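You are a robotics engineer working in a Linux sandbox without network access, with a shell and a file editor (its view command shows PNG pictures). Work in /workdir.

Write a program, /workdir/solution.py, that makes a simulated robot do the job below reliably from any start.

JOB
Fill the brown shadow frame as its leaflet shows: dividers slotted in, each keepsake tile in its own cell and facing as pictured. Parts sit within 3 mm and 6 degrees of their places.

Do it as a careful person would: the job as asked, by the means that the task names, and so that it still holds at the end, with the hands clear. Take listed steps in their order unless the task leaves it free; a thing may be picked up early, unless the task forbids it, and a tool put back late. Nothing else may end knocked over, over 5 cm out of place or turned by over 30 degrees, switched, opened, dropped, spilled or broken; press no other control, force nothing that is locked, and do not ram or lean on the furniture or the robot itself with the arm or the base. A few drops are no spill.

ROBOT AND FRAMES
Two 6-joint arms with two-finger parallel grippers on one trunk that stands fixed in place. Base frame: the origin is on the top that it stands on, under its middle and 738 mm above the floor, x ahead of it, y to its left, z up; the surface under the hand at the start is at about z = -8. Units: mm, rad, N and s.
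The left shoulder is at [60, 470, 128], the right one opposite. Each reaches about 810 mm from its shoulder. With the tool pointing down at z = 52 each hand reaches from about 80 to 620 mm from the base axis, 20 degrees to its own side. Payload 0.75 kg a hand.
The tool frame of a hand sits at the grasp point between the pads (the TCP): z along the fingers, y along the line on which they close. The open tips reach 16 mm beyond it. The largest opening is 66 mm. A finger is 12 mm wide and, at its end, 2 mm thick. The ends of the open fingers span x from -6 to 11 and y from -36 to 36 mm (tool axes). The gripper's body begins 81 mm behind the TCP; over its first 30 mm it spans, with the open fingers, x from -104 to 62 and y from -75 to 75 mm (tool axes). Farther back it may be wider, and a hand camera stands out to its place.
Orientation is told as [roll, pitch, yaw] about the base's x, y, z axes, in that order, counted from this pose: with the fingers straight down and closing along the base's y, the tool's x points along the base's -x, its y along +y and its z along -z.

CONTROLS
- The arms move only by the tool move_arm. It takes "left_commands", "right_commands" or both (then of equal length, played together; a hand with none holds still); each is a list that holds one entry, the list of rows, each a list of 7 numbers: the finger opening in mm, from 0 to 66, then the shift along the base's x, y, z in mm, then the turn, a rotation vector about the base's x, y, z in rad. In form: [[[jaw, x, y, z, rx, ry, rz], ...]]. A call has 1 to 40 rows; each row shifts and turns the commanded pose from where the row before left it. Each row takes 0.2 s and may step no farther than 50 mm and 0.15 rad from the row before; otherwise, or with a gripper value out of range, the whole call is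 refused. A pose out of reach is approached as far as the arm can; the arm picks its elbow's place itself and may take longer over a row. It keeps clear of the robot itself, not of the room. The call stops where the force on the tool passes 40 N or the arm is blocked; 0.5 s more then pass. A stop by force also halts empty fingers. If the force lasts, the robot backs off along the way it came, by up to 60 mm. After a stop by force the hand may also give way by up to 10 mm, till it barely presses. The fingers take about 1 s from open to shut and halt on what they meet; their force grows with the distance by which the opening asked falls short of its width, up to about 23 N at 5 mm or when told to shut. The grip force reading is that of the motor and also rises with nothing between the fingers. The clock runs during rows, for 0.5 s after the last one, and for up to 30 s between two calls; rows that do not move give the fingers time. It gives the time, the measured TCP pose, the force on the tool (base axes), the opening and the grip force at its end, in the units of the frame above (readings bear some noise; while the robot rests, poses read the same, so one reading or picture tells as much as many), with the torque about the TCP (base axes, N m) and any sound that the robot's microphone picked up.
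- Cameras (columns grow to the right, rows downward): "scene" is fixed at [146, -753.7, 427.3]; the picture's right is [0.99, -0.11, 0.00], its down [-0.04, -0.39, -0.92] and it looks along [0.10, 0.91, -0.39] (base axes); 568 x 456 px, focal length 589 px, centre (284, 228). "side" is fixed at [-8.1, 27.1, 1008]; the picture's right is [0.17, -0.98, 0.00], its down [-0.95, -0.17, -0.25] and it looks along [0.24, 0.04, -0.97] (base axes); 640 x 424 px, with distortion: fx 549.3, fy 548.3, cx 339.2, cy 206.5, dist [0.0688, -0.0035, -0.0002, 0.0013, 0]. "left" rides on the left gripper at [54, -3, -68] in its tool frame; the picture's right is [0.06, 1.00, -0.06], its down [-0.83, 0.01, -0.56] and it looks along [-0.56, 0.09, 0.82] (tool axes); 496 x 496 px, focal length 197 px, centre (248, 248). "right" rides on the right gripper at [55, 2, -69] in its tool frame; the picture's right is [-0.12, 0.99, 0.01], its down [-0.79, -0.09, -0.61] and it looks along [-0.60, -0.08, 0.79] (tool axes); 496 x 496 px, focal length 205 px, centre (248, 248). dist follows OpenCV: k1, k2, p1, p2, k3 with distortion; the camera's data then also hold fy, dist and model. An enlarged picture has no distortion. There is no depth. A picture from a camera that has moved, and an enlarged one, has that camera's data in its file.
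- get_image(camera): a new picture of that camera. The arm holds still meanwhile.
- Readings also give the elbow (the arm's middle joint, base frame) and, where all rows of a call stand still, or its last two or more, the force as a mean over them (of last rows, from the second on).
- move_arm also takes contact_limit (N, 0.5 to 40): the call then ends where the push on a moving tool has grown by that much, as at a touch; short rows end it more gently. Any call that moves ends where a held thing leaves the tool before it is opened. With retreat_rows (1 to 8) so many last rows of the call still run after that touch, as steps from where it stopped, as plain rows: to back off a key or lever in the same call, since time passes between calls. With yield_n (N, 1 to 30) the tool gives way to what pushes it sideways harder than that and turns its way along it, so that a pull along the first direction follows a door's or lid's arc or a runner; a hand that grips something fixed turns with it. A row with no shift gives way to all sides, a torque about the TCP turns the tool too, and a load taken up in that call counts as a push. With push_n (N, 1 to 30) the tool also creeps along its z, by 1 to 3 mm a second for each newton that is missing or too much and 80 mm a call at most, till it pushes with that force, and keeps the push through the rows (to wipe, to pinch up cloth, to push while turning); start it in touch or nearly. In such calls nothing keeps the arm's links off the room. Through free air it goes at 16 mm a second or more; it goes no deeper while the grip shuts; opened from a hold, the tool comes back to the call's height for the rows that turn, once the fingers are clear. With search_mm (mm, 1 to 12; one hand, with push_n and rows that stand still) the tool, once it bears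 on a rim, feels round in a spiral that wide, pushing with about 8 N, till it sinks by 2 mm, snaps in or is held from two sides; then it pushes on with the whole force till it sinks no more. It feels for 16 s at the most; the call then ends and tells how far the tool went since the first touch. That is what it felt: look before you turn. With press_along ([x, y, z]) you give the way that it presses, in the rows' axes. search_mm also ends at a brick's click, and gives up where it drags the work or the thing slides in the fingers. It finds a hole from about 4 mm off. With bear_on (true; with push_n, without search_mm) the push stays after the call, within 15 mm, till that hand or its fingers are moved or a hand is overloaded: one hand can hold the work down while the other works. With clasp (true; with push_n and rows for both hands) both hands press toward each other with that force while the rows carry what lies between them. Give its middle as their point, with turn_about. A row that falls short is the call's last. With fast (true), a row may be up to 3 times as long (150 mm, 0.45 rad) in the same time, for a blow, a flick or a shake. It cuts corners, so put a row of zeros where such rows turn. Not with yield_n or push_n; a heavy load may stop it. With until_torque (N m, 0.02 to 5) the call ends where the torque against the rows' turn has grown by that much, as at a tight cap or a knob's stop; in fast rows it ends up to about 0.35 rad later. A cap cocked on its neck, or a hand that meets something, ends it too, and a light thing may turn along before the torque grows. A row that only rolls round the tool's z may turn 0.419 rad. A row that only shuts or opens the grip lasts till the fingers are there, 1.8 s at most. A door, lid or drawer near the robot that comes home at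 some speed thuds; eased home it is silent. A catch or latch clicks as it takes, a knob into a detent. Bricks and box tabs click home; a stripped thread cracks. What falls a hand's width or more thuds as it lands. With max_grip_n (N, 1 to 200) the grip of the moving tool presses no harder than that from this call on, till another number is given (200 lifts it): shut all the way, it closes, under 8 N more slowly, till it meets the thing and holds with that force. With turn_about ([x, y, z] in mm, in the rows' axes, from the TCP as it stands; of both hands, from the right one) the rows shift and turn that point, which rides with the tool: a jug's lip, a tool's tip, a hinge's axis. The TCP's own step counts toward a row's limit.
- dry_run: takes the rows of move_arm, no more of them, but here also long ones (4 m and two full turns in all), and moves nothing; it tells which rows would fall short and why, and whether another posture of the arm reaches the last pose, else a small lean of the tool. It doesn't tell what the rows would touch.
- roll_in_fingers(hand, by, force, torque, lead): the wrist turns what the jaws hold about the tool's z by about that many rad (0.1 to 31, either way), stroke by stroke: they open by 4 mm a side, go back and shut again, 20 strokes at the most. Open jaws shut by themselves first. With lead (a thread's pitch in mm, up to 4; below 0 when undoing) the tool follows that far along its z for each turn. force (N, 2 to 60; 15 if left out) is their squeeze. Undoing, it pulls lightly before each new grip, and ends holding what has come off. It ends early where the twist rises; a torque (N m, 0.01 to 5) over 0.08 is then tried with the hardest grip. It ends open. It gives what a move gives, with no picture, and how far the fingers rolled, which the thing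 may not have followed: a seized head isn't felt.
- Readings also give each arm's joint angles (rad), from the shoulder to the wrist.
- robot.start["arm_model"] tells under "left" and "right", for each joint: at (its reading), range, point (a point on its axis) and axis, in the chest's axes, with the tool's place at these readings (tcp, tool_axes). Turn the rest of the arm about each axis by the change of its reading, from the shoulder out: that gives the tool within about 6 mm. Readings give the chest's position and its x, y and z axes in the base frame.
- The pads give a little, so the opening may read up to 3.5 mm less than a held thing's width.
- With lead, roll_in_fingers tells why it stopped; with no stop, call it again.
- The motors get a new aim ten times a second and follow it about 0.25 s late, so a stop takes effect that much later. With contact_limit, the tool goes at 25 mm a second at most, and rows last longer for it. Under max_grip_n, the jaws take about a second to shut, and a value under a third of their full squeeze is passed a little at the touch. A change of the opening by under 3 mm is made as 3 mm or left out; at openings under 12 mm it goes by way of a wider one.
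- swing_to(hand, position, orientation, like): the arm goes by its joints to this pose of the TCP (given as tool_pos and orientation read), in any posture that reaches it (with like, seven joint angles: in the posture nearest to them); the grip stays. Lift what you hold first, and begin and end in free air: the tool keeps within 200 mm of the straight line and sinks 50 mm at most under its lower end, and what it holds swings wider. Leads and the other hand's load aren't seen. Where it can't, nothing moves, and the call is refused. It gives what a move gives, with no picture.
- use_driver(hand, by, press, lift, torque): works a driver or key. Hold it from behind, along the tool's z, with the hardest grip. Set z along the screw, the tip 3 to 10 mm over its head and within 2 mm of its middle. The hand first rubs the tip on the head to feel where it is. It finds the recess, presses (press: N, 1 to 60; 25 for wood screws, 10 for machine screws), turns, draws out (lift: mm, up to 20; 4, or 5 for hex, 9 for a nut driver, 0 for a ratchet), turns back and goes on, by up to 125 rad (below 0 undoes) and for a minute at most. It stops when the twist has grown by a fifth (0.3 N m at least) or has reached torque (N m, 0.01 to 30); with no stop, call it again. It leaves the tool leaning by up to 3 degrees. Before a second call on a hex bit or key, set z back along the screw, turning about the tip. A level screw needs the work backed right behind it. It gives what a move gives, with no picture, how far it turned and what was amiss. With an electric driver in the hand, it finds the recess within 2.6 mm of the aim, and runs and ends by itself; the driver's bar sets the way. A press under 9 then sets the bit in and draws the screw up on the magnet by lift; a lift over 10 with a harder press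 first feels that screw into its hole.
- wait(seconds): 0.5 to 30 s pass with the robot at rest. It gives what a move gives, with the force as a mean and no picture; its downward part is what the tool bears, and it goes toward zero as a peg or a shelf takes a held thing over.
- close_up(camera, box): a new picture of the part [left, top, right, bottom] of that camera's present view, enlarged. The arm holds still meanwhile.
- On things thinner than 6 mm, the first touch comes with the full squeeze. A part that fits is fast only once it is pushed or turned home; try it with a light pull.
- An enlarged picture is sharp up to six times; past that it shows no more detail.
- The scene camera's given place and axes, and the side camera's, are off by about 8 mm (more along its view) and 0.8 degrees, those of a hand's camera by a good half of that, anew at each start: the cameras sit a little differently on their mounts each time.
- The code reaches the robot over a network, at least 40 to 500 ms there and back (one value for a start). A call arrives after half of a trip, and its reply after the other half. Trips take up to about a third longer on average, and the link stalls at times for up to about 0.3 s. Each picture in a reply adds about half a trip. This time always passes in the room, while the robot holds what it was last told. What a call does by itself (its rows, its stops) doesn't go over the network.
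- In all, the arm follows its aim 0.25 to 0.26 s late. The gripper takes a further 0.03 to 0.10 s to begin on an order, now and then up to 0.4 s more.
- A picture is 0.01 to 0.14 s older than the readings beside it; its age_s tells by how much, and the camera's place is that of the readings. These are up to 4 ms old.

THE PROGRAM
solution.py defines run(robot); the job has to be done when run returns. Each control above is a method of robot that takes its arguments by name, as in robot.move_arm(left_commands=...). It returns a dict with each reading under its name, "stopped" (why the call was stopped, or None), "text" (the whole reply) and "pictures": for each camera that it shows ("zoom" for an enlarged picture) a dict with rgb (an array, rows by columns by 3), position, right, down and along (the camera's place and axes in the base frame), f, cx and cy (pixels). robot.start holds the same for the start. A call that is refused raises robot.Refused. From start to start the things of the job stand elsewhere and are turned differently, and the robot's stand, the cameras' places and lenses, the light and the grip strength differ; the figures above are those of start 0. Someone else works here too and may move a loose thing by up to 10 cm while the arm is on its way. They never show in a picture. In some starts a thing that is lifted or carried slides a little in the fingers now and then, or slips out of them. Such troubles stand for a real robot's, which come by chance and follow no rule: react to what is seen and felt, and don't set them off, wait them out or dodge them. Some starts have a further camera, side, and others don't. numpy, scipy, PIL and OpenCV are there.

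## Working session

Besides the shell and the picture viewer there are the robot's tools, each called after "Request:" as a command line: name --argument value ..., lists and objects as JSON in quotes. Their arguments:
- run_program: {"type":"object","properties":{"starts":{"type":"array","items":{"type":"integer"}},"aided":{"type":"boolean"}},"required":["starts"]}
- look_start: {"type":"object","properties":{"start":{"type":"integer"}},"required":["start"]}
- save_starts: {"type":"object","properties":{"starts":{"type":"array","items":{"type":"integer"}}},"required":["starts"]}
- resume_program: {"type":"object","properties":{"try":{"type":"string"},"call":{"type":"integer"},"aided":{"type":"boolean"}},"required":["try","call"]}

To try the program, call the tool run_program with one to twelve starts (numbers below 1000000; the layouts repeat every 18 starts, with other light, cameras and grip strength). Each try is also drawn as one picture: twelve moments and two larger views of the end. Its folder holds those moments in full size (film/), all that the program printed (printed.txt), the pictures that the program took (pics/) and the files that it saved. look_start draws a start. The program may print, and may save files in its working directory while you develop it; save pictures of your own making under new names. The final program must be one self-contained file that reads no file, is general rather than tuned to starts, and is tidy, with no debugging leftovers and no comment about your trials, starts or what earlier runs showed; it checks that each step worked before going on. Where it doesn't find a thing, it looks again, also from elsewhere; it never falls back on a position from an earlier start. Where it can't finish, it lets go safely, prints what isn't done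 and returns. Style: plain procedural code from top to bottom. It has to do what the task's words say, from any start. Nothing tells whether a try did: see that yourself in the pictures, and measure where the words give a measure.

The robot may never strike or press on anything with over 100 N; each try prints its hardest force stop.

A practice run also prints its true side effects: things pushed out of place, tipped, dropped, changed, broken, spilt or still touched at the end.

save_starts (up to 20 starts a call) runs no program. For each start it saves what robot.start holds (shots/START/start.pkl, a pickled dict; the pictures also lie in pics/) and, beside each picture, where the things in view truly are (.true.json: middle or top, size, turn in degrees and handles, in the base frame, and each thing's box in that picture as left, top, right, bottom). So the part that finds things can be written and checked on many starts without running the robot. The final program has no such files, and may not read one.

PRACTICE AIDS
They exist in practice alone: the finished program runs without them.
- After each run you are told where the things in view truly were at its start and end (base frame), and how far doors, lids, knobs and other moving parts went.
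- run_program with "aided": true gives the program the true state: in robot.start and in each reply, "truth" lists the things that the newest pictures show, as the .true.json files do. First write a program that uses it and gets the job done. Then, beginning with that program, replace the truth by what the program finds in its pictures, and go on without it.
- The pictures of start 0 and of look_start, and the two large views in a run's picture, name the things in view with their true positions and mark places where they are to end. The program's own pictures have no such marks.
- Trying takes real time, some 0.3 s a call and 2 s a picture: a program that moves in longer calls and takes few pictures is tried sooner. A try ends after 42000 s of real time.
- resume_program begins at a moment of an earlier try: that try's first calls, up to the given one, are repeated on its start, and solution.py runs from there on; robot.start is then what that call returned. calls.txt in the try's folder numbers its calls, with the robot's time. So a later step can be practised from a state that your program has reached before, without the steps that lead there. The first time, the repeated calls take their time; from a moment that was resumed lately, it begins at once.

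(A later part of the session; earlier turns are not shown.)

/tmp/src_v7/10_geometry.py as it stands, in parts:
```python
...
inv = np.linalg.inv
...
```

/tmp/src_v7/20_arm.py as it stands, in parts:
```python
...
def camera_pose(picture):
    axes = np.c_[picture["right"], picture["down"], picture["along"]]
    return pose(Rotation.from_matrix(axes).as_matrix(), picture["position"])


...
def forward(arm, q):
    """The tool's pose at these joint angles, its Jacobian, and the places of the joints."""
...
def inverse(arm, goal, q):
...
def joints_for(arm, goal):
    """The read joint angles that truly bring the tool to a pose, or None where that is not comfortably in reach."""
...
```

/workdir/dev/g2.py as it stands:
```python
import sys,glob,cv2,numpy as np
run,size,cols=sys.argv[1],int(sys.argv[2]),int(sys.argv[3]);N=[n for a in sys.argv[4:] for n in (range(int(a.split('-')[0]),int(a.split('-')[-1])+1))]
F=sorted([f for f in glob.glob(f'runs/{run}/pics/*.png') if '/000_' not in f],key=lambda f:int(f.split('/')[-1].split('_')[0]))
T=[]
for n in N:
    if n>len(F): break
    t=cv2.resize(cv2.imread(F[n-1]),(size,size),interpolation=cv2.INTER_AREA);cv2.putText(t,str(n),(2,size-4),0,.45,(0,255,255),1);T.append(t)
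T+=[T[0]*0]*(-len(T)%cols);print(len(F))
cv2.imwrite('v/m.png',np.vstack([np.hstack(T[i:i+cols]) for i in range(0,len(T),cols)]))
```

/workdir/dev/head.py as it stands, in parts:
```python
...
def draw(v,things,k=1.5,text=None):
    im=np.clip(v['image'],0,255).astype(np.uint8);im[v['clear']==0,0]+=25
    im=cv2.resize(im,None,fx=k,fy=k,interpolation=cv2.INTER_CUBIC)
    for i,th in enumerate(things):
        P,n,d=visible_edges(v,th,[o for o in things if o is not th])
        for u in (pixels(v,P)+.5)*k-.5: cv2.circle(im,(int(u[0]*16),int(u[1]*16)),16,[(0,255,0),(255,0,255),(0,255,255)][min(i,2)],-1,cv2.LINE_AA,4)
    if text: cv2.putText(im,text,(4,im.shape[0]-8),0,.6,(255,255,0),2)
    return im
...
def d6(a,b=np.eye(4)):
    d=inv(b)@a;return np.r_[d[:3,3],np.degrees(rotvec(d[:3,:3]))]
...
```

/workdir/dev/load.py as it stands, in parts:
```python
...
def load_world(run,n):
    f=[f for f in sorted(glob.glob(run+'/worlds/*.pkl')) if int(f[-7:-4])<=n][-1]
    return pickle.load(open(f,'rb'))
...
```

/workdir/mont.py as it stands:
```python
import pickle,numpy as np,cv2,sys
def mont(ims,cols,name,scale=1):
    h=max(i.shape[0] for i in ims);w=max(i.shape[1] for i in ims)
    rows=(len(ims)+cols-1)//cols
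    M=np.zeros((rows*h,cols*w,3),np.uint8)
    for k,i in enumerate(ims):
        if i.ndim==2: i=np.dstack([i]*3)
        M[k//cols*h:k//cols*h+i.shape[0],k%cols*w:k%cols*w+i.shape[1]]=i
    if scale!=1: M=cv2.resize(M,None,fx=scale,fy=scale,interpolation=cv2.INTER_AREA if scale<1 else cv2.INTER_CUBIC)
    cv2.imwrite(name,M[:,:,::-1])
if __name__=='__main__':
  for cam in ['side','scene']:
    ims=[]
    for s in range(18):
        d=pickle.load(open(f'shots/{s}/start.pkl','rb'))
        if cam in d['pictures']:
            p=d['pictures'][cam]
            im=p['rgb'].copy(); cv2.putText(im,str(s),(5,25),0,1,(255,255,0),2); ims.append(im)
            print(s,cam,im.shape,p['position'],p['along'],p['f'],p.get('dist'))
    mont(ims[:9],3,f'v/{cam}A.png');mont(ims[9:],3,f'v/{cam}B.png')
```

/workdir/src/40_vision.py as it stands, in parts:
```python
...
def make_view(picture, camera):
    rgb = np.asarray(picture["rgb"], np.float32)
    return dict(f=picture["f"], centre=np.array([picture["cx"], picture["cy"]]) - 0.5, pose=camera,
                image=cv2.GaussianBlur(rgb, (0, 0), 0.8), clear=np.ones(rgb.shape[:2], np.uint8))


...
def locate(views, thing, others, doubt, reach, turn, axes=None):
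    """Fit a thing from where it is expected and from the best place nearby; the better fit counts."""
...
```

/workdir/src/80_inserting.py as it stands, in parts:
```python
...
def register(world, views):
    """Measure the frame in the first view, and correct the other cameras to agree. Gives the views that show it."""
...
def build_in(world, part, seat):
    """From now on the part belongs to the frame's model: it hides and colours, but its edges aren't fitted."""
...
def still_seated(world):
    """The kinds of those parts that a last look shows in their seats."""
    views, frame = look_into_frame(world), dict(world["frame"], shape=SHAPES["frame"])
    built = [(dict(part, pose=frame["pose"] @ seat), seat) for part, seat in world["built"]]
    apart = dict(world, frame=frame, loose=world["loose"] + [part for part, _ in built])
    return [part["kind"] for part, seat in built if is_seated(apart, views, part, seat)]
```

View /workdir/v/m.png

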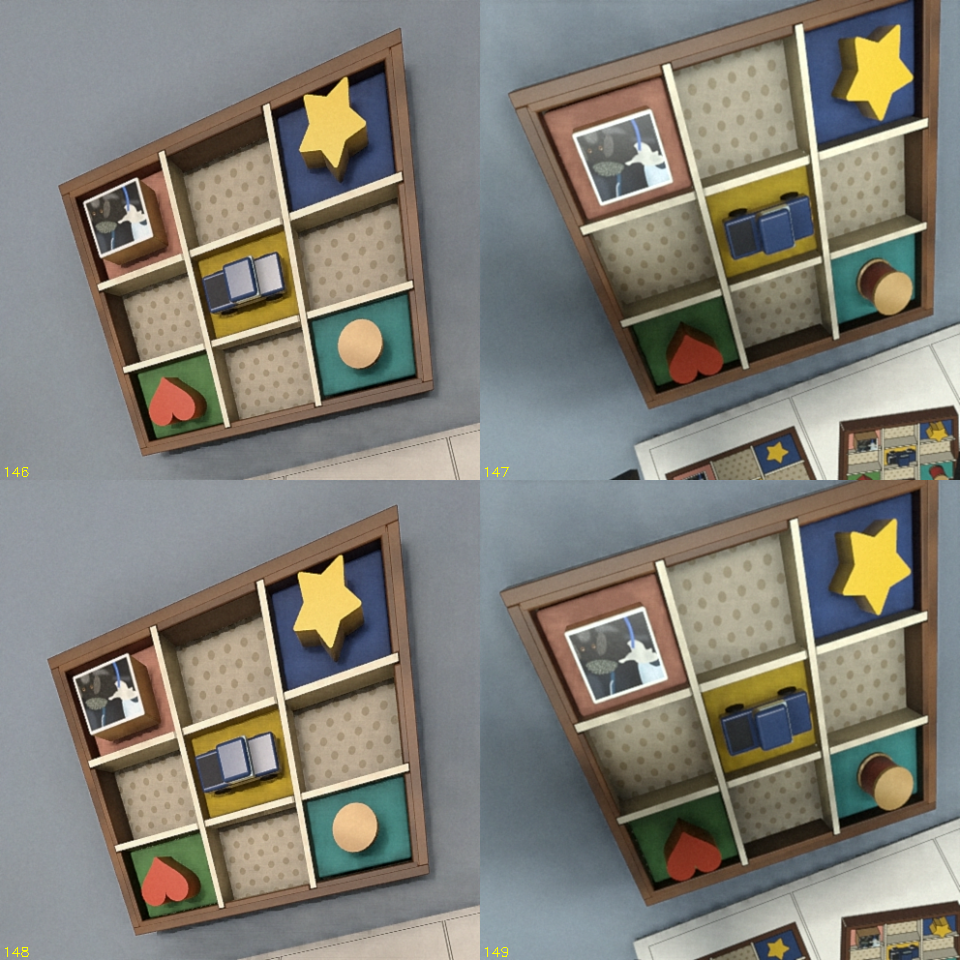

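```bash
cd /workdir && cat src/40_vision.py dev/head.py; cat src/70_grips.py
```

```text
# ---------------------------------------------------------------- pictures and model fitting
# A view is a picture with its camera's pose; a thing is a shape with a pose and a scale.


def make_view(picture, camera):
    rgb = np.asarray(picture["rgb"], np.float32)
    return dict(f=picture["f"], centre=np.array([picture["cx"], picture["cy"]]) - 0.5, pose=camera,
                image=cv2.GaussianBlur(rgb, (0, 0), 0.8), clear=np.ones(rgb.shape[:2], np.uint8))


def pixels(view, points):
    local = apply(inv(view["pose"]), points)
    return view["centre"] + view["f"] * local[..., :2] / np.maximum(local[..., 2:], 1.0)


def rays(view, uv):
    local = np.concatenate([(uv - view["centre"]) / view["f"], np.ones_like(uv[..., :1])], -1)
    return unit(local @ view["pose"][:3, :3].T)


def sample(image, uv, border=cv2.BORDER_REPLICATE):
    return cv2.remap(image, np.clip(uv, -9, 9999).astype(np.float32), None, cv2.INTER_LINEAR, borderMode=border)


def is_clear(view, uv):
    """Which of these pixels lie in the picture and are not hidden by the fingers."""
    padded = np.pad(view["clear"][3:-3, 3:-3], 3)
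    u, v = (np.clip(uv[..., k], 0, padded.shape[1 - k] - 1).round().astype(int) for k in (0, 1))
    return padded[v, u] > 0


def tones(rgb):
    """Brightness and two opponent colours on a log scale: differences don't change with exposure or colour cast."""
    r, g, b = np.moveaxis(np.log(np.asarray(rgb, np.float32) + 25), -1, 0)
    return np.stack([(r + g + b) / 6, (r - b) * 0.707, (2 * g - r - b) * 0.408], -1)


def plane_picture(view, plane, xs, ys):
    """What the view shows on a grid in a plane (rows follow ys), and where that is visible."""
    x, y = np.meshgrid(xs, ys)
    uv = pixels(view, apply(plane, np.stack([x, y, 0 * x], -1)))
    return sample(view["image"], uv), is_clear(view, uv)


def placement(thing):
    return thing["pose"] @ np.diag([thing["scale"]] * 3 + [1])


def corners(thing):
    points = [apply(p["frame"], np.c_[p["from"], np.full(len(p["from"]), z)]) for p in thing["shape"] for z in p["z"]]
    return apply(placement(thing), np.vstack(points))


def middle_of(thing):
    return apply(placement(thing), (0, 0, DIVIDER_HEIGHT / 2))


def is_flat(thing):
    """Whether a thing is a divider that has fallen over or leans on something, rather than one that stands or is held up."""
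    return bool(thing["kind"] in HALF_LENGTH and lean_of(thing["pose"]) > 0.35 and thing["pose"][2, 3] < 80)


def cast(things, eye, directions):
    """Distance and expected colour along rays from the eye; where no thing is met, the table's colour."""
    depth = np.full(len(directions), np.inf)
    colour = np.tile(np.array(TABLE, float), (len(directions), 1))
    for thing, part in ((thing, part) for thing in things for part in thing["shape"]):
        local = inv(placement(thing) @ part["frame"])
        origin, ways = apply(local, eye), directions @ local[:3, :3].T + 1e-12
        low = (np.r_[part["from"].min(0), part["z"][0]] - origin) / ways
        high = (np.r_[part["from"].max(0), part["z"][1]] - origin) / ways
        near = np.flatnonzero(np.minimum(low, high).max(1) <= np.maximum(low, high).min(1))
        if not len(near):
            continue
        way, side, start = ways[near], part["to"] - part["from"], part["from"] - origin[:2]
        cross = way[:, :1] * side[:, 1] - way[:, 1:2] * side[:, 0] + 1e-15
        far = (start[:, 0] * side[:, 1] - start[:, 1] * side[:, 0]) / cross
        along = (start[:, 0] * way[:, 1:2] - start[:, 1] * way[:, :1]) / cross
        crossed, z = (along >= 0) & (along < 1), origin[2] + far * way[:, 2:]
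        to_side = np.where(crossed & (far > 0) & (z >= part["z"][0]) & (z <= part["z"][1]), far, np.inf)
        to_cap = np.minimum(low[near, 2], high[near, 2])
        on_cap = ((crossed & (far > to_cap[:, None])).sum(1) % 2 == 1) & (to_cap > 0)
        met = side[to_side.argmin(1)]
        normal = np.where(on_cap[:, None], (0, 0, 1), unit(np.c_[met[:, 1], -met[:, 0], np.zeros(len(met))]))
        upward = -np.sign((normal * way).sum(1)) * (normal @ unit(local[:3, 2]))
        shade = np.where(on_cap[:, None], part["cap"], part["side"]) * (0.55 + 0.45 * np.clip(upward, 0, 1))[:, None]
        distance = np.where(on_cap, to_cap, to_side.min(1))
        first = distance < depth[near]
        depth[near[first]], colour[near[first]] = distance[first], shade[first]
    return depth, colour


def visible_edges(view, thing, others):
    """Points on the thing's edges that the view shows, their normals in the picture and the tone step expected there."""
    edges = np.vstack([part["edges"] for part in thing["shape"]])
    points, ways = apply(placement(thing), edges[:, :3]), edges[:, 3:] @ thing["pose"][:3, :3].T
    eye, uv = view["pose"][:3, 3], pixels(view, points)
    along, distance = pixels(view, points + 0.1 * ways) - uv, norm(points - eye, axis=1)
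    kept = np.flatnonzero(is_clear(view, uv) & (norm(along, axis=1) * distance > 0.025 * view["f"]))
    normals = unit(along[kept])[:, ::-1] * (-1, 1)
    beside = np.vstack([uv[kept] + normals * k for k in (-1.2, -0.02, 0.02, 1.2)])
    depth, colour = cast([thing] + list(others), eye, rays(view, beside))
    depth, tone = depth.reshape(4, len(kept)), tones(colour).reshape(4, len(kept), 3)
    steps = np.diff(tone, axis=0)
    sizes = norm(steps, axis=2)
    good = (depth[1:3].max(0) > distance[kept] - 0.3) & (sizes[1] > 0.05) & (sizes[0] + sizes[2] < 0.05)
    view["kept"] = kept[good]  # DEV
    return points[kept[good]], normals[good], steps[1][good]


def accord(thing, step, expected):
    """How far tone steps go the expected way. A tile is known by its colours, whichever way light and shadow fall."""
    parts = step * unit(expected)
    return parts[..., 1:].sum(-1) + (np.abs(parts[..., 0]) if thing.get("kind") in BASE_COLOURS else parts[..., 0])


def edge_candidates(view, thing, uv, normals, expected, reach):
    """Edges in the picture along each normal: their offsets, and how well each agrees with the expected step."""
    offsets = np.arange(-reach - 2, reach + 3)
    line, across = uv[:, None] + normals[:, None] * offsets[:, None], normals[:, None, ::-1] * (-1, 1)
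    rgb = sum(sample(view["image"], line + across * k) for k in (-1.5, 0, 1.5)) / 3
    tone = tones(rgb)
    step = (tone[:, 2:] - tone[:, :-2])[:, 1:-1]
    size = norm(step, axis=2)
    agreement = np.clip(accord(thing, unit(step), expected[:, None]), 0, 1) ** 2 * size ** 2 / (size ** 2 + 0.05 ** 2)
    slope = norm(rgb[:, 2:] - rgb[:, :-2], axis=2)
    a, b, c = slope[:, :-2], slope[:, 1:-1], slope[:, 2:]
    peak = (b > a) & (b >= c)
    return offsets[2:-2] + peak * 0.5 * (a - c) / np.minimum(a - 2 * b + c, -1e-6), agreement * peak


def edge_terms(view, thing, others, spread):
    """Edge points, how their pixels move per mm, and the candidates found for them."""
    points, normals, expected = visible_edges(view, thing, others)
    if len(points) < 4:
        return None
    uv = pixels(view, points)
    rates = np.stack([((pixels(view, points + 0.01 * e) - uv) * normals).sum(1) / 0.01 for e in np.eye(3)], 1)
    return (points, rates) + edge_candidates(view, thing, uv, normals, expected, int(3 * spread) + 2)


def fit(views, thing, others, doubt, spread=8.0, axes=None):
    """Move a thing till its edges lie on those in the views.

    doubt says how far it may be off: three shifts and three turns, about the given axes or else its own.
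    The result's "score" is the share of its visible edges that were found.
    """
    thing = dict(thing, score=0.0, count=0)
    axes = np.eye(4) if axes is None else inv(thing["pose"]) @ axes
    prior, total = np.diag(1 / np.square(doubt)), np.zeros(6)
    for spread in np.geomspace(spread, 0.8, int(2.5 * np.log(spread)) + 2):
        terms = [term for term in (edge_terms(view, thing, others, spread) for view in views) if term]
        if not terms:
            return dict(thing, score=0.0, count=0)
        points, rates, offsets, agreement = (np.vstack(column) for column in zip(*terms))
        turn, pivot = (thing["pose"] @ axes)[:3, :3], (thing["pose"] @ axes)[:3, 3]
        jacobian, step = np.c_[rates @ turn, np.cross(points - pivot, rates) @ turn], np.zeros(6)
        for _ in range(8):
            pull = agreement * np.exp(-0.5 * ((offsets - (jacobian @ step)[:, None]) / spread) ** 2)
            found = pull.sum(1)
            aim, weight = (pull * offsets).sum(1) / (found + 1e-9), found / (found + 0.15) / (2 * spread) ** 2
            information = jacobian.T @ (jacobian * weight[:, None]) + prior
            step = np.linalg.solve(information, jacobian.T @ (weight * aim) - prior @ total)
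        total += step
        thing.update(pose=nudged(thing["pose"], np.r_[turn @ step[:3], turn @ step[3:]], pivot),
                     score=float(np.mean(found > 0.12)), count=len(found))
    return thing


def match(views, thing, others, motions, width):
    """How well the thing's edges meet steps about width mm wide in the views, after each of several motions."""
    total, count = np.zeros(len(motions)), 0
    for view in views:
        points, normals, expected = visible_edges(view, thing, others)
        points, normals, expected = (a[::len(a) // 250 + 1] for a in (points, normals, expected))
        if len(points) < 4:
            continue
        size = max(1.2, width * view["f"] / norm(points.mean(0) - view["pose"][:3, 3]))
        tone = tones(cv2.GaussianBlur(view["image"], (0, 0), size / 2))
        uv = pixels(view, points @ np.swapaxes(motions[:, :3, :3], 1, 2) + motions[:, None, :3, 3])
        step = sample(tone, uv + size * normals) - sample(tone, uv - size * normals)
        likeness = accord(thing, step, expected) / (norm(step, axis=2) + 0.3 * norm(expected, axis=1))
        total += (likeness * np.abs(likeness) * is_clear(view, uv)).sum(1)
        count += len(points)
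    return total / max(count, 1)


def search(views, thing, others, reach, turn, width, axes):
    """The thing, shifted and turned in the x-y plane of the axes to where it matches the views best."""
    radius = norm(corners(thing) - axes[:3, 3], axis=1).max()
    xs, ys = (np.linspace(-far, far, 2 * int(far / width) + 1) for far in np.broadcast_to(reach, 2))
    turns = np.linspace(-turn, turn, 2 * int(np.ceil(0.6 * turn * radius / width)) + 1)
    slides = axes @ np.array([shift(x, y, 0) for x, y in grid(xs, ys)])
    motions = np.vstack([slides @ spin(0, 0, angle) @ inv(axes) for angle in turns])
    return dict(thing, pose=motions[match(views, thing, others, motions, width).argmax()] @ thing["pose"])


def locate(views, thing, others, doubt, reach, turn, axes=None):
    """Fit a thing from where it is expected and from the best place nearby; the better fit counts."""
    axes = shift(*thing["pose"][:3, 3]) if axes is None else axes
    width = max(0.7, np.min(reach) / 9)
    spread = np.clip(1.5 * width * views[0]["f"] / norm(thing["pose"][:3, 3] - views[0]["pose"][:3, 3]), 3, 14)
    fits = [fit(views, search(views, thing, others, reach, turn, width, axes), others, doubt, spread, axes)]
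    if fits[0]["score"] < 0.93:
        fits.append(fit(views, thing, others, doubt, max(spread, 6), axes))
        fits.append(fit(views, search(views, fits[0], others, 6, 0.02, 1.0, axes), others, doubt, 5, axes))
    return max(fits, key=lambda found: found["score"])


def evidence(fitted):
    """A measure for choosing between fits of which the views show more or less."""
    return fitted["score"] ** 3 * fitted["count"]


def hide_hands(view, arm):
    """Mark what the hand's own fingers and the other arm cover as not clear."""
    def fingers(hand):
        return [apply(tool_pose(hand), np.vstack([finger_points(hand["opening"], side, back) for back in (0, 65)]))
                for side in (-1, 1)]

    ring = np.c_[arc(0, 0, 1.1), np.zeros(20)] @ view["pose"][:3, :3].T
    other = fingers(arm["other"]) + [ball[:3] + ball[3] * ring for ball in balls(arm["other"], arm["other"]["q"])]
    span = arm["opening"] / 2 + np.array([8, 150])
    roots = [apply(tool_pose(arm), grid((-25, 19), side * span, (-50, -29))) for side in (-1, 1)]
    for block in fingers(arm) + roots + [block for block in other if apply(inv(view["pose"]), block)[:, 2].min() > 10]:
        hull = cv2.convexHull(pixels(view, block).clip(-9000, 9000).astype(np.int32))
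        cv2.fillConvexPoly(view["clear"], hull, 0)
        cv2.polylines(view["clear"], [hull], True, 0, int(view["f"] / 60) + 6)


def look(arm, points=None, margin=12):
    """A picture from the arm's camera, enlarged round the given points."""
    lens = arm["lens"]
    size = np.array(lens["rgb"].shape[1::-1])
    middle, half = size / 2, size / 2
    if points is not None:
        whole = dict(f=lens["f"], centre=np.array([lens["cx"], lens["cy"]]), pose=tool_pose(arm) @ arm["mount"])
        uv = np.clip(pixels(whole, points), 0, size)
        half = size * np.clip(((np.ptp(uv, axis=0) / 2 + margin) / size).max(), 1 / 12, 0.5)
        middle = np.clip((uv.min(0) + uv.max(0)) / 2, half, size - half)
    box = np.r_[middle - half, middle + half].round().astype(int).tolist()
    picture = arm["robot"].close_up(camera=arm["name"], box=box)["pictures"]["zoom"]
    arm["q"] = inverse(arm, camera_pose(picture) @ inv(arm["told_mount"]), arm["q"])
    view = dict(make_view(picture, tool_pose(arm) @ arm["mount"]), q=arm["q"], arm=arm["name"])
    hide_hands(view, arm)
    keep_view(view, picture)  # DEV
    return view


def facing(arm, eye, target, yaw, half=0):
    """The tool pose that puts the camera at eye and shows the target ahead of the fingers, with so much room round it."""
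    turn, way = rot((0, 0, yaw)) @ DOWN, np.subtract(target, eye)
    top = arm["mount"][:3, :3] @ (0, -arm["lens"]["cy"], arm["lens"]["f"])
    angle = np.clip(np.arctan2(top[0], top[2]) - np.arctan2(half, norm(way)), -0.36, -0.13)
    now, wanted = turn @ (np.sin(angle), 0, np.cos(angle)), unit(way)
    turn = rot(unit(np.cross(now, wanted)) * np.arccos(np.clip(now @ wanted, -1, 1))) @ turn
    return pose(turn, eye - turn @ arm["mount"][:3, 3])
import pickle, time
STAT=[]
np.set_printoptions(suppress=True,linewidth=200,precision=2)
def log(*a): print(*a,file=open('log.txt','a'))
def draw(v,things,k=1.5,text=None):
    im=np.clip(v['image'],0,255).astype(np.uint8);im[v['clear']==0,0]+=25
    im=cv2.resize(im,None,fx=k,fy=k,interpolation=cv2.INTER_CUBIC)
    for i,th in enumerate(things):
        P,n,d=visible_edges(v,th,[o for o in things if o is not th])
        for u in (pixels(v,P)+.5)*k-.5: cv2.circle(im,(int(u[0]*16),int(u[1]*16)),16,[(0,255,0),(255,0,255),(0,255,255)][min(i,2)],-1,cv2.LINE_AA,4)
    if text: cv2.putText(im,text,(4,im.shape[0]-8),0,.6,(255,255,0),2)
    return im
NV=[0]
def keep_view(view,picture):
    import os
    os.makedirs('views',exist_ok=True);NV[0]+=1;view['n']=NV[0]
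    pickle.dump(dict(view,image=cv2.imencode('.jpg',picture['rgb'],[cv2.IMWRITE_JPEG_QUALITY,97,cv2.IMWRITE_JPEG_SAMPLING_FACTOR,cv2.IMWRITE_JPEG_SAMPLING_FACTOR_444])[1],clear=cv2.imencode('.png',view['clear'])[1]),open(f'views/{NV[0]:03d}.pkl','wb'))
def load_view(run,n):
    v=pickle.load(open(f'{run}/views/{n:03d}.pkl','rb'))
    v['image']=cv2.GaussianBlur(cv2.imdecode(v['image'],1).astype(np.float32),(0,0),.8);v['clear']=cv2.imdecode(v['clear'],0);return v
STEPS=[]
def d6(a,b=np.eye(4)):
    d=inv(b)@a;return np.r_[d[:3,3],np.degrees(rotvec(d[:3,:3]))]
def save(name,v,things,k=1.5): cv2.imwrite(name+'.jpg',draw(v,things,k,name)[:,:,::-1])
def summary():
    L=open('log.txt').read().split('\n');o=[]
    for l in L:
        if l.startswith('== pick'): o.append(' '+l.split()[2][:2]+l.split()[3][0].upper())
        elif l.startswith('  peck'): o.append('.')
        elif l.startswith('  sink') and l.split()[1]!='0': o.append('~')
        elif l.startswith('set down'): o.append('v')
        elif l.startswith('relocate'): o.append('r')
        elif l.startswith('seated?'): o.append('?')
        elif l[:3] in('STO','DRY','HEA'): o.append('['+l[:40]+']')
    print(''.join(o)[:600],'pics',NV[0],'cpu',round(time.process_time()))
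def dump(world,extra=None):
    import os,copy
    os.makedirs('worlds',exist_ok=True)
    arms=list(world['arms'].values());keep=[(a['robot'],a['lens']) for a in arms]
    for a in arms: a['robot']=None;a['lens']=dict(a['lens'],rgb=np.zeros(np.shape(a['lens']['rgb'])[:2]+(0,)))
    pickle.dump((world,extra),open(f'worlds/{NV[0]:03d}.pkl','wb'))
    for a,k in zip(arms,keep): a['robot'],a['lens']=k
def resume(robot,path):
    world,extra=pickle.load(open(path,'rb'))
    for a in world['arms'].values(): a['robot']=robot
    return world,extra
def truth(robot,cam='scene',key='divider'):
    r=robot.get_image(camera=cam)
    return [(t['name'][:9],t['centre'],t['yaw'],t['tilt']) for t in r.get('truth',[]) if key in t['name']]
def TR(arm): return ''
# ---------------------------------------------------------------- choosing a grip

GRIP_DEPTH, HOVER = 13.0, 32.0
QUARTER = np.pi / 2
FEET = [rectangle(-50, 55, -55, 55), rectangle(-50, 168, 362, 580), rectangle(-50, 168, -580, -362)]
STAR_POINTS = QUARTER + np.arange(5) * 0.4 * np.pi
# Where each part can be pinched: x, y, the direction in which the fingers close, the width there, and a cost.
PINCHES = {"long": [(x, 0, QUARTER, 3, abs(x) / 25) for x in (0, -15, 15, -40, 40)],
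           "short": [(x, 0, QUARTER, 3, abs(x) / 20) for x in (0, -7, 7, -42, 42)],
           "spool": [(0, 0, angle, 22, abs(np.sin(2 * angle)) / 3) for angle in np.arange(4) * np.pi / 4],
           "heart": [(0, 5.8, 0, 30.7, 0), (0, 0.5, QUARTER, 26, 1.5)],
           "star": [(2.6 * np.cos(angle), 2.6 * np.sin(angle) - 1.45, angle, 28, 1.5 * np.sin(angle) ** 4)
                    for angle in STAR_POINTS],
           "photo": [(0, 0, 0, 33.7, 0), (0, 0, QUARTER, 25.7, 0.3)],
           "truck": [(-1, 0, QUARTER, 17.3, 0)]}


def pinch_pose(place, closing, tilt):
    """The tool pose with the fingertips at a place, leaning about the level line along which they close."""
    return shift(*place) @ spin(0, 0, closing - QUARTER) @ spin(0, tilt, 0) @ pose(DOWN, 0) @ shift(-PAD_X, 0, -TIP_Z)


def hand_room(things, tool, opening, closing=True):
    """How far the fingers, with the room that they close on, and the rest of the hand stay from the edges of these things."""
    edges = np.vstack([apply(inv(tool) @ placement(thing), part["edges"][:, :3]) for thing in things for part in thing["shape"]])
    x, y, back = edges[:, 0] - PAD_X, np.abs(edges[:, 1]) - opening / 2, TIP_Z - edges[:, 2]
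    gaps = [x - 5 - 0.195 * back, -x - 5 - 0.365 * back, y - 1.7 - 0.44 * back, 2 - 3 * back] + [0.1 * back - y] * (not closing)
    return np.max(gaps, axis=0).min(), (norm(edges[::4, None] - HAND[4:, :3], axis=2) - HAND[4:, 3]).min()


def pose_cost(world, arm, part, tool, opening):
    """How awkward it is to grip or let go of a part with the tool there; infinite where that can't be done."""
    above = shift(0, 0, HOVER) @ tool
    room = min(clearance(world, tool), clearance(world, above))
    q = joints_for(arm, tool) if room > 6 else None
    if q is None or any(joints_for(arm, off) is None for off in (shift(0, 0, 8) @ above, tool @ shift(0, 0, -HOVER - 12))):
        return np.inf
    fingers, body = hand_room(others_of(world, part), tool, opening)
    body = min(body, (apply(tool, HAND[2:, :3])[:, 2] - HAND[2:, 3]).min() - world["table"])
    tight = [(5 - fingers) / 2, (12 - body) / 4, (25 - room) / 12, (0.9 - q[2]) / 0.2, (0.8 - q[4]) / 0.3, (abs(q[5]) - 1.8) / 0.7]
    return np.sum(np.maximum(tight, 0) ** 2) + 0.1 * abs(q[5]) if body > 3 else np.inf


def staleness(world, tool):
    """A cost for tool poses like those that have been tried in vain for this step."""
    return sum(1.5 * np.exp(-norm(difference(tool, tried) / np.repeat((40, 3), 3))) for tried in world["tried"])


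def underside(part):
    """The plane that a flat or leaning divider rests on, as a pose in its own frame."""
    roll, half = np.arctan2(-part["pose"][2, 1], part["pose"][2, 2]), DIVIDER_HEIGHT * part["scale"] / 2
    return shift(0, 0, half) @ spin(roll, 0, 0) @ shift(0, 0, -half * abs(np.cos(roll)) - 1.5)


def pinches_of(part):
    """Tool poses on a part, each with the width that it pinches and a cost. A flat divider is pinched by its edges."""
    scale, kind = part["scale"], part["kind"]
    level, spots = shift(0, 0, TILE_HEIGHTS.get(kind, DIVIDER_HEIGHT) * scale - GRIP_DEPTH), PINCHES[kind]
    if is_flat(part):
        level, width = underside(part) @ shift(0, 0, -2), np.abs(part["pose"][2, 1:3]) @ (DIVIDER_HEIGHT, 3)
        spots = [(end * x, 0, QUARTER, width, abs(HALF_LENGTH[kind] - 17 - x) / 20)
                 for end in (-1, 1) for x in np.arange(HALF_LENGTH[kind] - 7, 20, -7)]
    return [(level @ pinch_pose((x * scale, y * scale, 0), closing + flip, tilt), width * scale, cost + 4 * abs(tilt))
            for (x, y, closing, width, cost), flip, tilt in itertools.product(spots, (0, np.pi), (0, -0.25, 0.25, -0.5, 0.5))]


def grip_options(world, part, arms=None):
    """The ways in which the arms can grip a part, the easiest first."""
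    options = []
    for arm, (grip, width, cost) in itertools.product(arms or world["arms"].values(), pinches_of(part)):
        tool, opening = part["pose"] @ grip, width + (10 if part["kind"] in HALF_LENGTH else 16)
        cost += pose_cost(world, arm, part, tool, opening) + staleness(world, tool)
        if np.isfinite(cost):
            options.append(dict(arm=arm, part=part, grip=grip, width=width, opening=opening, edgewise=is_flat(part), cost=cost))
    return sorted(options, key=lambda option: option["cost"])


def best_move(world, options, places):
    """Of these grips and these places for the part, the pair that suits best, or None."""
    best, least = None, np.inf
    for option, place in itertools.product(sorted(options, key=lambda option: option["cost"]), places):
        if option["cost"] < least:
            arm, tool = option["arm"], place @ option["grip"]
            cost = option["cost"] + pose_cost(world, arm, option["part"], tool, option["width"])
            if cost < least and joints_for(arm, shift(0, 0, RIM + HOVER) @ tool) is not None:
                best, least = dict(option, place=place, cost=cost), cost
    return best


def room_at(things, points):
    """How far points on the table lie from these things and from the robot's feet."""
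    bare = np.ones((900, 1200), np.uint8)
    for outline in FEET + [corners(thing) for thing in things]:
        cv2.fillConvexPoly(bare, cv2.convexHull((outline[:, 1::-1] + (600, 200)).astype(np.int32)), 0)
    return sample(cv2.distanceTransform(bare, cv2.DIST_L2, 3), np.array(points)[..., 1::-1] + (600, 200))


def free_places(world, part):
    """Upright poses for a part on the bare table, those nearest to the middle of both arms' reach first."""
    spine = np.outer(np.linspace(-1, 1, 9), (HALF_LENGTH.get(part["kind"], 8), 0, 0))
    places = [shift(x, y, world["table"]) @ spin(0, 0, yaw)
              for x, y, yaw in grid(range(70, 400, 30), range(-240, 451, 30), QUARTER * np.arange(4))]
    rooms = room_at(others_of(world, part) + [world["leaflet"]], [apply(place, spine) for place in places]).min(1)
    places = [place for place, room in zip(places, rooms) if room > 42]
    return sorted(places, key=lambda place: norm((place[:2, 3] - (235, 0)) * (0.6, 1)))


def hands_gap(arm, tool, other_tool):
    return gap_between(balls(arm, joints_for(arm, tool)), balls(arm["other"], joints_for(arm["other"], other_tool)))


def plan_taking(world, giving, seats):
    """Where, over bare table if may be, and how the other hand can take a flat divider over so as to reach a seat. Or None."""
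    giver, part, taker = giving["arm"], giving["part"], giving["arm"]["other"]
    spots = grid((220, 170, 280, 340), (0, -70, 70))
    order = np.argsort(-np.minimum(room_at(others_of(world, part) + [world["leaflet"]], spots[None])[0], 50), kind="stable")
    for (x, y), turn in itertools.product(spots[order], (0, np.pi)):
        meeting = shift(x, y, world["table"] + 130) @ spin(-taker["side"] * np.pi / 4, 0, 0) @ spin(0, 0, turn)
        if pose_cost(world, giver, part, meeting @ giving["grip"], 0) < 4:
            options = [option for option in grip_options(world, dict(part, pose=meeting), [taker])
                       if hands_gap(giver, meeting @ giving["grip"], meeting @ option["grip"]) > 12]
            taking = best_move(world, [dict(option, part=part, meeting=meeting) for option in options], seats)
            if taking:
                return taking
    return None


def on_stand(world, part):
    return part["kind"] in HALF_LENGTH and lies_over(middle_of(part), world["stand"], 0)


def caught_ends(world, part):
    """The ends of an upright divider that run through a slot of the stand, or the inner end of a flat one.

    Each is told as a level pose with x pointing out, and how far out from the stand's middle it lies.
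    """
    ends, foot = [], part["pose"] @ (underside(part) if is_flat(part) else np.eye(4))
    for turn in (np.eye(4), HALF_TURN):
        end = foot @ turn @ shift(HALF_LENGTH[part["kind"]] * part["scale"], 0, 0)
        local = inv(placement(world["stand"])) @ end
        x, y = local[:2, 3]
        at_blocks = y + np.tan(yaw_of(local)) * (np.copysign(SLOT_X, x) - x)
        if is_flat(part) or (abs(at_blocks % SLOT_PITCH - SLOT_PITCH / 2) < 4.5 and abs(x) > SLOT_X):
            ends.append((end, abs(x)))
    return [min(ends, key=lambda end: end[1])] if is_flat(part) else ends


def state_of(world, part):
    """How a part lies. A jammed divider runs askew through a slot of the stand, or has been seen to lift the stand."""
    if lies_over(middle_of(part), world["frame"], 0):
        return "astray"
    ends = caught_ends(world, part) if on_stand(world, part) else []
    if ends and any(same_place(part, other) for other in world["stuck"]):
        return "jammed"
    if is_flat(part):
        return "flat"
    askew = 0.075 < abs(np.sin(yaw_of(part["pose"]) - yaw_of(world["stand"]["pose"]))) < 0.15
    if askew and any(reach > SLOT_X + 5 for _, reach in ends):
        return "jammed"
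    return "slotted" if ends else "free"


def straddle(anchor, pusher, flip, tilt):
    """The tool pose with a fingertip at each of two points."""
    y = flip * unit(pusher - anchor)
    x = unit(np.cross(y, (0, 0, -1)))
    return pose(np.c_[x, y, np.cross(x, y)], (anchor + pusher) / 2) @ spin(0, tilt, 0) @ shift(-PAD_X, 0, -TIP_Z)


def plan_strokes(world, part):
    """Ways for one fingertip to brace on the stand, behind a block if may be, while the other pushes a jammed divider's end."""
    plans, flat = [], is_flat(part)
    neighbours = [thing for thing in others_of(world, part) if thing is not world["stand"]]
    for arm, (end, reach), side, flip in itertools.product(world["arms"].values(), caught_ends(world, part), (-1, 1), (-1, 1)):
        brace = -50 if flat else max((SLOT_X - 10 - reach) * part["scale"], -55)
        aside, first, last, lean = (17, 2, 2, 0) if flat else (9.3, 9, 10.5, 0.215)
        anchor = apply(end, (brace, aside * side, 1))
        pushers = apply(end, np.linspace((8, 0, first), (brace + 15, 0, last), max(2, int(-brace / 5))))
        steps = [(straddle(anchor, pusher, flip, -0.085 - lean * flip * side), norm(pusher - anchor)) for pusher in pushers]
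        cost = sum(pose_cost(world, arm, part, tool, -OPEN) + max(0, 6 - hand_room(neighbours, tool, span, False)[0]) ** 2
                   for tool, span in (steps[0], steps[-1])) + staleness(world, steps[0][0])
        if np.isfinite(cost):
            steps = [(inv(part["pose"]) @ tool, span) for tool, span in steps]
            plans.append(dict(arm=arm, part=part, grip=steps[0][0], opening=steps[0][1], edgewise=flat, cost=cost,
                              steps=steps, anchor=apply(inv(part["pose"]), anchor)))
    return plans
```

```bash
cd /workdir && cat runs/059_start142/pics/830_zoom.json; ls runs/060_start142/worlds; tail -14 runs/060_start142/log.txt; cat > dev/h1.py <<'EOF'
exec(open('/workdir/dev/load.py').read())
import json
world,extra=load_world('runs/060_start142',999)
print([p['kind'] for p,_ in world['built']],[p['kind'] for p in world['loose']])
kind,seats,parts=extra
p=parts[0];p['pose']=world['frame']['pose']@seats[0];build_in(world,p,seats[0])
def pv(n,name):
    j=json.load(open(f'runs/059_start142/pics/{n}_zoom.json'));j['rgb']=cv2.imread(f'runs/059_start142/pics/{n}_zoom.png')[:,:,::-1]
    return j
for pair in ((814,819),(824,830)):
    V=[]
    for n in pair:
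        j=pv(n,None)
        print({k:v for k,v in j.items() if k!='rgb'})
EOF
python3 dev/h1.py
```

```text
{"position": [182.1, 9.4, 281.2], "right": [-0.0098, 0.9567, 0.2907], "down": [0.7141, -0.1968, 0.6718], "along": [0.7, 0.2141, -0.6813], "f": 538.2, "cx": 310.3, "cy": 561.7, "age_s": 0.017}031.pkl
046.pkl
055.pkl
064.pkl
076.pkl
085.pkl
088.pkl
097.pkl
106.pkl
109.pkl
117.pkl
    frame 123 0.68 695 [-1.88  1.37 -1.31  0.5  -0.21  0.29]
    frame 124 0.87 763 [ 0.98 -0.16  0.5  -0.64  0.51 -0.06]
seated? star 123 [0.83 0.82 0.82 0.83] [ 0.25 -0.83 -0.13 -0.53  0.52  0.62]
    frame 125 0.71 575 [-0.02  0.14  0.18 -0.25  0.41 -0.16]
    frame 126 0.86 806 [ 0.93 -0.33  0.18 -0.21  0.2   0.12]
seated? long 125 [0.98 0.98 0.98 0.98] [ 0.84  0.27 -0.53 -0.31 -0.14  0.04]
seated? long 125 [0.99 0.99 0.99 0.99] [ 0.63  0.26 -0.28 -0.12 -0.08  0.04]
seated? short 125 [0.97 0.96 0.97 0.97] [ 0.36 -0.16 -0.06  0.05 -0.19  0.04]
seated? short 125 [0.93 0.94 0.93 0.93] [ 0.39 -0.58  0.05 -0.02 -0.29 -0.07]
seated? heart 125 [0.79 0.79 0.78 0.79] [-0.16  0.32  0.13  0.9  -0.87  0.12]
seated? spool 125 [0.79 0.78 0.78 0.79] [ 1.33 -1.17  1.7  -0.3  -0.98  0.01]
seated? truck 125 [0.73 0.72 0.73 0.73] [ 0.13 -0.86  0.01 -0.04  0.32 -0.17]
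seated? photo 125 [0.77 0.77 0.77 0.77] [-0.84  0.38 -0.65  0.19 -0.93 -0.03]
seated? star 125 [0.83 0.82 0.83 0.83] [ 0.13 -0.68 -0.12 -0.29  0.33  0.4 ]
['long', 'long', 'short', 'short', 'heart', 'spool', 'truck', 'photo'] ['star']
{'position': [290.9, 141.9, 286.6], 'right': [0.0595, 0.9745, -0.2166], 'down': [0.8918, 0.0456, 0.45], 'along': [0.4485, -0.22, -0.8664], 'f': 487.8, 'cx': 280.4, 'cy': 613.1, 'age_s': 0.045}
{'position': [186.8, 3.9, 281.0], 'right': [-0.0153, 0.9561, 0.2928], 'down': [0.7159, -0.1938, 0.6708], 'along': [0.6981, 0.2199, -0.6814], 'f': 526.2, 'cx': 303.4, 'cy': 549.1, 'age_s': 0.045}
{'position': [282.8, 144.5, 280.3], 'right': [0.053, 0.9764, -0.2094], 'down': [0.8846, 0.0513, 0.4634], 'along': [0.4633, -0.2099, -0.8611], 'f': 487.8, 'cx': 286.6, 'cy': 605.7, 'age_s': 0.027}
{'position': [182.1, 9.4, 281.2], 'right': [-0.0098, 0.9567, 0.2907], 'down': [0.7141, -0.1968, 0.6718], 'along': [0.7, 0.2141, -0.6813], 'f': 538.2, 'cx': 310.3, 'cy': 561.7, 'age_s': 0.017}
```

```bash
cd /workdir && cat > dev/h1.py <<'EOF'
exec(open('/workdir/dev/load.py').read())
import json,copy
world,extra=load_world('runs/060_start142',999)
kind,seats,parts=extra
p=parts[0];p['pose']=world['frame']['pose']@seats[0];build_in(world,p,seats[0])
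def pv(n,name):
    j=json.load(open(f'runs/059_start142/pics/{n}_zoom.json'));j['rgb']=cv2.imread(f'runs/059_start142/pics/{n}_zoom.png')[:,:,::-1]
    arm=world['arms'][name];tool=camera_pose(j)@inv(arm['told_mount'])
    q=joints_for(arm,tool);q=inverse(arm,tool,q if q is not None else arm['q'])
    return dict(make_view(j,forward(arm,q+arm['offset'])[0]@arm['mount']),n=n)
print(d6(world['frame']['pose']))
for pair in ((814,819),(824,830)):
    for names in (('left','right'),):
        V=[pv(n,a) for n,a in zip(pair,names)]
        if pair[0]==814:
            f=locate([V[0]],world['frame'],[],(20,20,2,.005,.005,.2),30,.2);print(f['score'],d6(f['pose']));world['frame']['pose']=f['pose']
        views=register(world,V)
        look_into_frame=lambda w:views
        print(still_seated(world))
        look_into_frame=lambda w:views[:1]
        print(still_seated(world))
        cv2.imwrite('v/m.png',np.hstack([draw(v,[world['frame']],1.5) for v in V])[:,:,::-1])
EOF
python3 dev/h1.py
```

```text
[247.2   62.07  -6.11  -0.08  -0.21 -78.55]
0.6829931972789116 [246.51  61.65  -6.22  -0.24  -0.49 -77.94]
    frame 814 0.7 688 [-0.03  0.17  0.28 -0.19  0.23 -0.08]
    frame 819 0.88 765 [ 1.13 -0.17  0.56 -0.45  0.51 -0.07]
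seated? long 814 [0.99 0.99 0.99 0.99] [-0.07  0.49 -0.86  0.08 -0.02 -0.02]
seated? long 814 [0.98 0.98 0.98 0.98] [ 0.54  0.23 -0.67 -0.17  0.14 -0.03]
seated? short 814 [0.96 0.96 0.96 0.96] [ 0.   -0.38  0.33 -0.04  0.21  0.01]
seated? short 814 [0.93 0.93 0.93 0.93] [ 0.05 -0.24  0.29 -0.33  0.13 -0.1 ]
seated? heart 814 [0.78 0.78 0.83 0.78] [-0.49  0.72  0.26  0.93 -0.45  0.42]
seated? spool 814 [0.69 0.69 0.7  0.69] [-0.94 -0.26  0.18  1.06  0.53 -0.17]
seated? truck 814 [0.74 0.74 0.75 0.74] [-0.66 -0.89 -0.01 -0.36  0.08 -0.  ]
seated? photo 814 [0.85 0.84 0.84 0.85] [-0.15 -0.03 -0.77  0.04 -0.62  0.73]
seated? star 814 [0.91 0.91 0.91 0.91] [-0.84 -1.16 -0.08 -0.63  0.45  0.07]
['long', 'long', 'short', 'short', 'heart', 'spool', 'truck', 'photo', 'star']
seated? long 814 [0.99 0.97 0.86 0.99] [ 1.31 -3.24  5.1  -5.28 -2.14 -0.73]
seated? long 814 [0.84 0.84 0.81 0.84] [-0.03 -0.07  2.16  0.15 -0.83 -0.16]
seated? short 814 [0.94 0.91 0.89 0.94] [-0.54 -0.54  1.22 -0.08  0.02 -0.03]
seated? short 814 [0.98 0.99 0.96 0.98] [-0.06 -0.34  0.61 -0.28  0.49  0.02]
seated? heart 814 [0.9  0.77 0.64 0.9 ] [ 0.88  0.25 -1.85  0.06 -1.01  0.01]
seated? spool 814 [1.   1.   0.69 1.  ] [-0.15 -1.13 -2.71  0.1   0.08 -0.45]
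seated? truck 814 [0.88 0.88 0.84 0.88] [ 0.86 -1.92 -5.17 -0.2   0.73 -0.07]
seated? photo 814 [0.95 0.95 0.94 0.95] [ 1.75 -1.68 -3.41 -1.32 -1.23  0.87]
seated? star 814 [0.99 0.97 0.96 0.99] [-0.33 -2.3  -2.74 -1.11 -0.07  0.33]
['long', 'short', 'short', 'heart', 'spool', 'photo', 'star']
    frame 824 0.72 698 [ 0.34  0.26  0.49 -0.23  0.37 -0.16]
    frame 830 0.89 792 [ 0.63 -0.23  0.13 -0.19  0.21  0.11]
seated? long 824 [0.97 0.98 0.97 0.97] [ 0.68  0.44 -0.59 -0.19 -0.08 -0.  ]
seated? long 824 [0.99 0.99 0.99 0.99] [ 0.59  0.39 -0.26 -0.14 -0.03  0.04]
seated? short 824 [0.99 0.99 0.99 0.99] [ 0.32 -0.48 -0.14  0.17 -0.08  0.06]
seated? short 824 [0.93 0.93 0.93 0.93] [ 0.19 -0.18 -0.08  0.04 -0.04 -0.11]
seated? heart 824 [0.87 0.9  0.9  0.87] [-0.86  0.35  0.62  0.58 -0.25 -0.04]
seated? spool 824 [0.76 0.77 0.78 0.76] [-1.12 -1.16  0.88  0.35  0.61  0.38]
seated? truck 824 [0.72 0.72 0.73 0.72] [-0.65 -0.81 -0.11  0.07  0.02  0.05]
seated? photo 824 [0.86 0.86 0.86 0.86] [-0.34 -0.12 -0.7  -0.04 -0.42  0.51]
seated? star 824 [0.93 0.93 0.93 0.93] [-0.91 -1.08 -0.15 -0.42  0.3   0.  ]
['long', 'long', 'short', 'short', 'heart', 'spool', 'truck', 'photo', 'star']
seated? long 824 [0.98 0.99 0.88 0.98] [ 1.77 -3.12  5.45 -5.44 -1.81 -0.53]
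seated? long 824 [0.84 0.84 0.79 0.84] [ 0.28  0.28  1.79  0.22 -0.9  -0.04]
seated? short 824 [0.95 0.93 0.91 0.95] [-0.   -0.87  1.79  0.1  -0.1   0.07]
seated? short 824 [0.99 0.99 0.98 0.99] [ 0.14 -0.3   0.18  0.    0.44  0.08]
seated? heart 824 [0.87 0.89 0.89 0.87] [ 1.19  0.16 -2.28  0.06 -1.58 -0.31]
seated? spool 824 [1.   0.99 0.99 1.  ] [-0.85 -1.48 -0.4  -0.16  0.14 -0.  ]
seated? truck 824 [0.88 0.83 0.84 0.88] [ 0.55 -1.74 -4.36 -0.06  0.61  0.1 ]
seated? photo 824 [0.94 0.94 0.94 0.94] [ 2.   -1.64 -3.52 -1.13 -1.69  0.93]
seated? star 824 [0.95 0.96 0.95 0.95] [-0.08 -2.53 -3.84 -0.76 -0.65  0.48]
['long', 'short', 'short', 'heart', 'spool', 'truck', 'photo', 'star']
```

```bash
cd /workdir && ls runs/059_start141/pics/*.png | grep -v /000_ | sed 's/.*\///; s/_zoom.png//' | sort -n | awk '{printf "%d:%s ", NR, $1} END{print ""}' | cut -c1-900; python3 dev/g2.py 059_start141 300 5 48-72; cat build.py; ls dev | tr '\n' ' '
```

```text
1:006 2:009 3:013 4:016 5:022 6:026 7:029 8:033 9:039 10:043 11:046 12:050 13:053 14:057 15:061 16:064 17:068 18:071 19:077 20:081 21:084 22:088 23:091 24:095 25:099 26:102 27:106 28:110 29:116 30:120 31:123 32:128 33:139 34:156 35:162 36:165 37:173 38:188 39:191 40:194 41:200 42:209 43:215 44:222 45:223 46:233 47:234 48:246 49:249 50:253 51:256 52:261 53:272 54:279 55:284 56:285 57:292 58:293 59:298 60:299 61:311 62:314 63:322 64:336 65:344 66:345 67:358 68:359 69:372 70:373 71:386 72:387 73:414 74:419 75:422 76:428 77:431 78:436 79:454 80:457 81:460 82:463 83:466 84:469 85:472 86:476 87:479 88:482 89:485 90:488 91:492 92:495 93:498 94:501 95:507 96:510 97:513 98:516 99:523 100:529 101:534 102:537 103:540 104:543 105:548 106:552 107:555 108:558 109:561 110:564 111:567 112:570 113:573 114:576 115:579 116:583 117:586 118:592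 119:599 120:602 121:605 122:608 123:611 124:615 125:618 126:621 
469
import glob,sys,re
mode=sys.argv[1];out=[]
for f in sorted(glob.glob('/workdir/src/*.py')):
    s=open(f).read()
    if mode=='final': s=''.join(l for l in s.splitlines(True) if not l.rstrip().endswith('# DEV'))
    out.append(s.strip('\n')+'\n')
    if '10_' in f and mode!='final': out.append(open('/workdir/dev/head.py').read())
if mode not in('final','dev'): out.append(open(mode).read())
s='\n\n'.join(out);compile(s,'solution.py','exec');open('/workdir/solution.py','w').write(s)
__pycache__ a1.py a2.py a3.py a4.py a5.py a6.py a7.py a8.py b1.py b2.py b3.py b4.py b5.py b6.py b7.py b8.py c1.py c2.py c3.py c4.py c5.py callno.py d1.py d2.py e1.py e2.py f1.py f2.py fmove.py g1.py g2.py g3.py g4.py go.sh h1.py head.py judge.py k0.py l1.py load.py old_handling.py p1.py shapefit.py sub.py t_common.py t_dry.py t_e1.py t_e2.py t_e3.py t_e4.py t_go.py t_p1.py t_p2.py t_p3.py t_p4.py t_p5.py t_s1.py t_survey.py t_w1.py t_w2.py t_w3.py t_w4.py t_w5.py undef.py v0.py w1.py w2.py w3.py w4.py w5.py 
```

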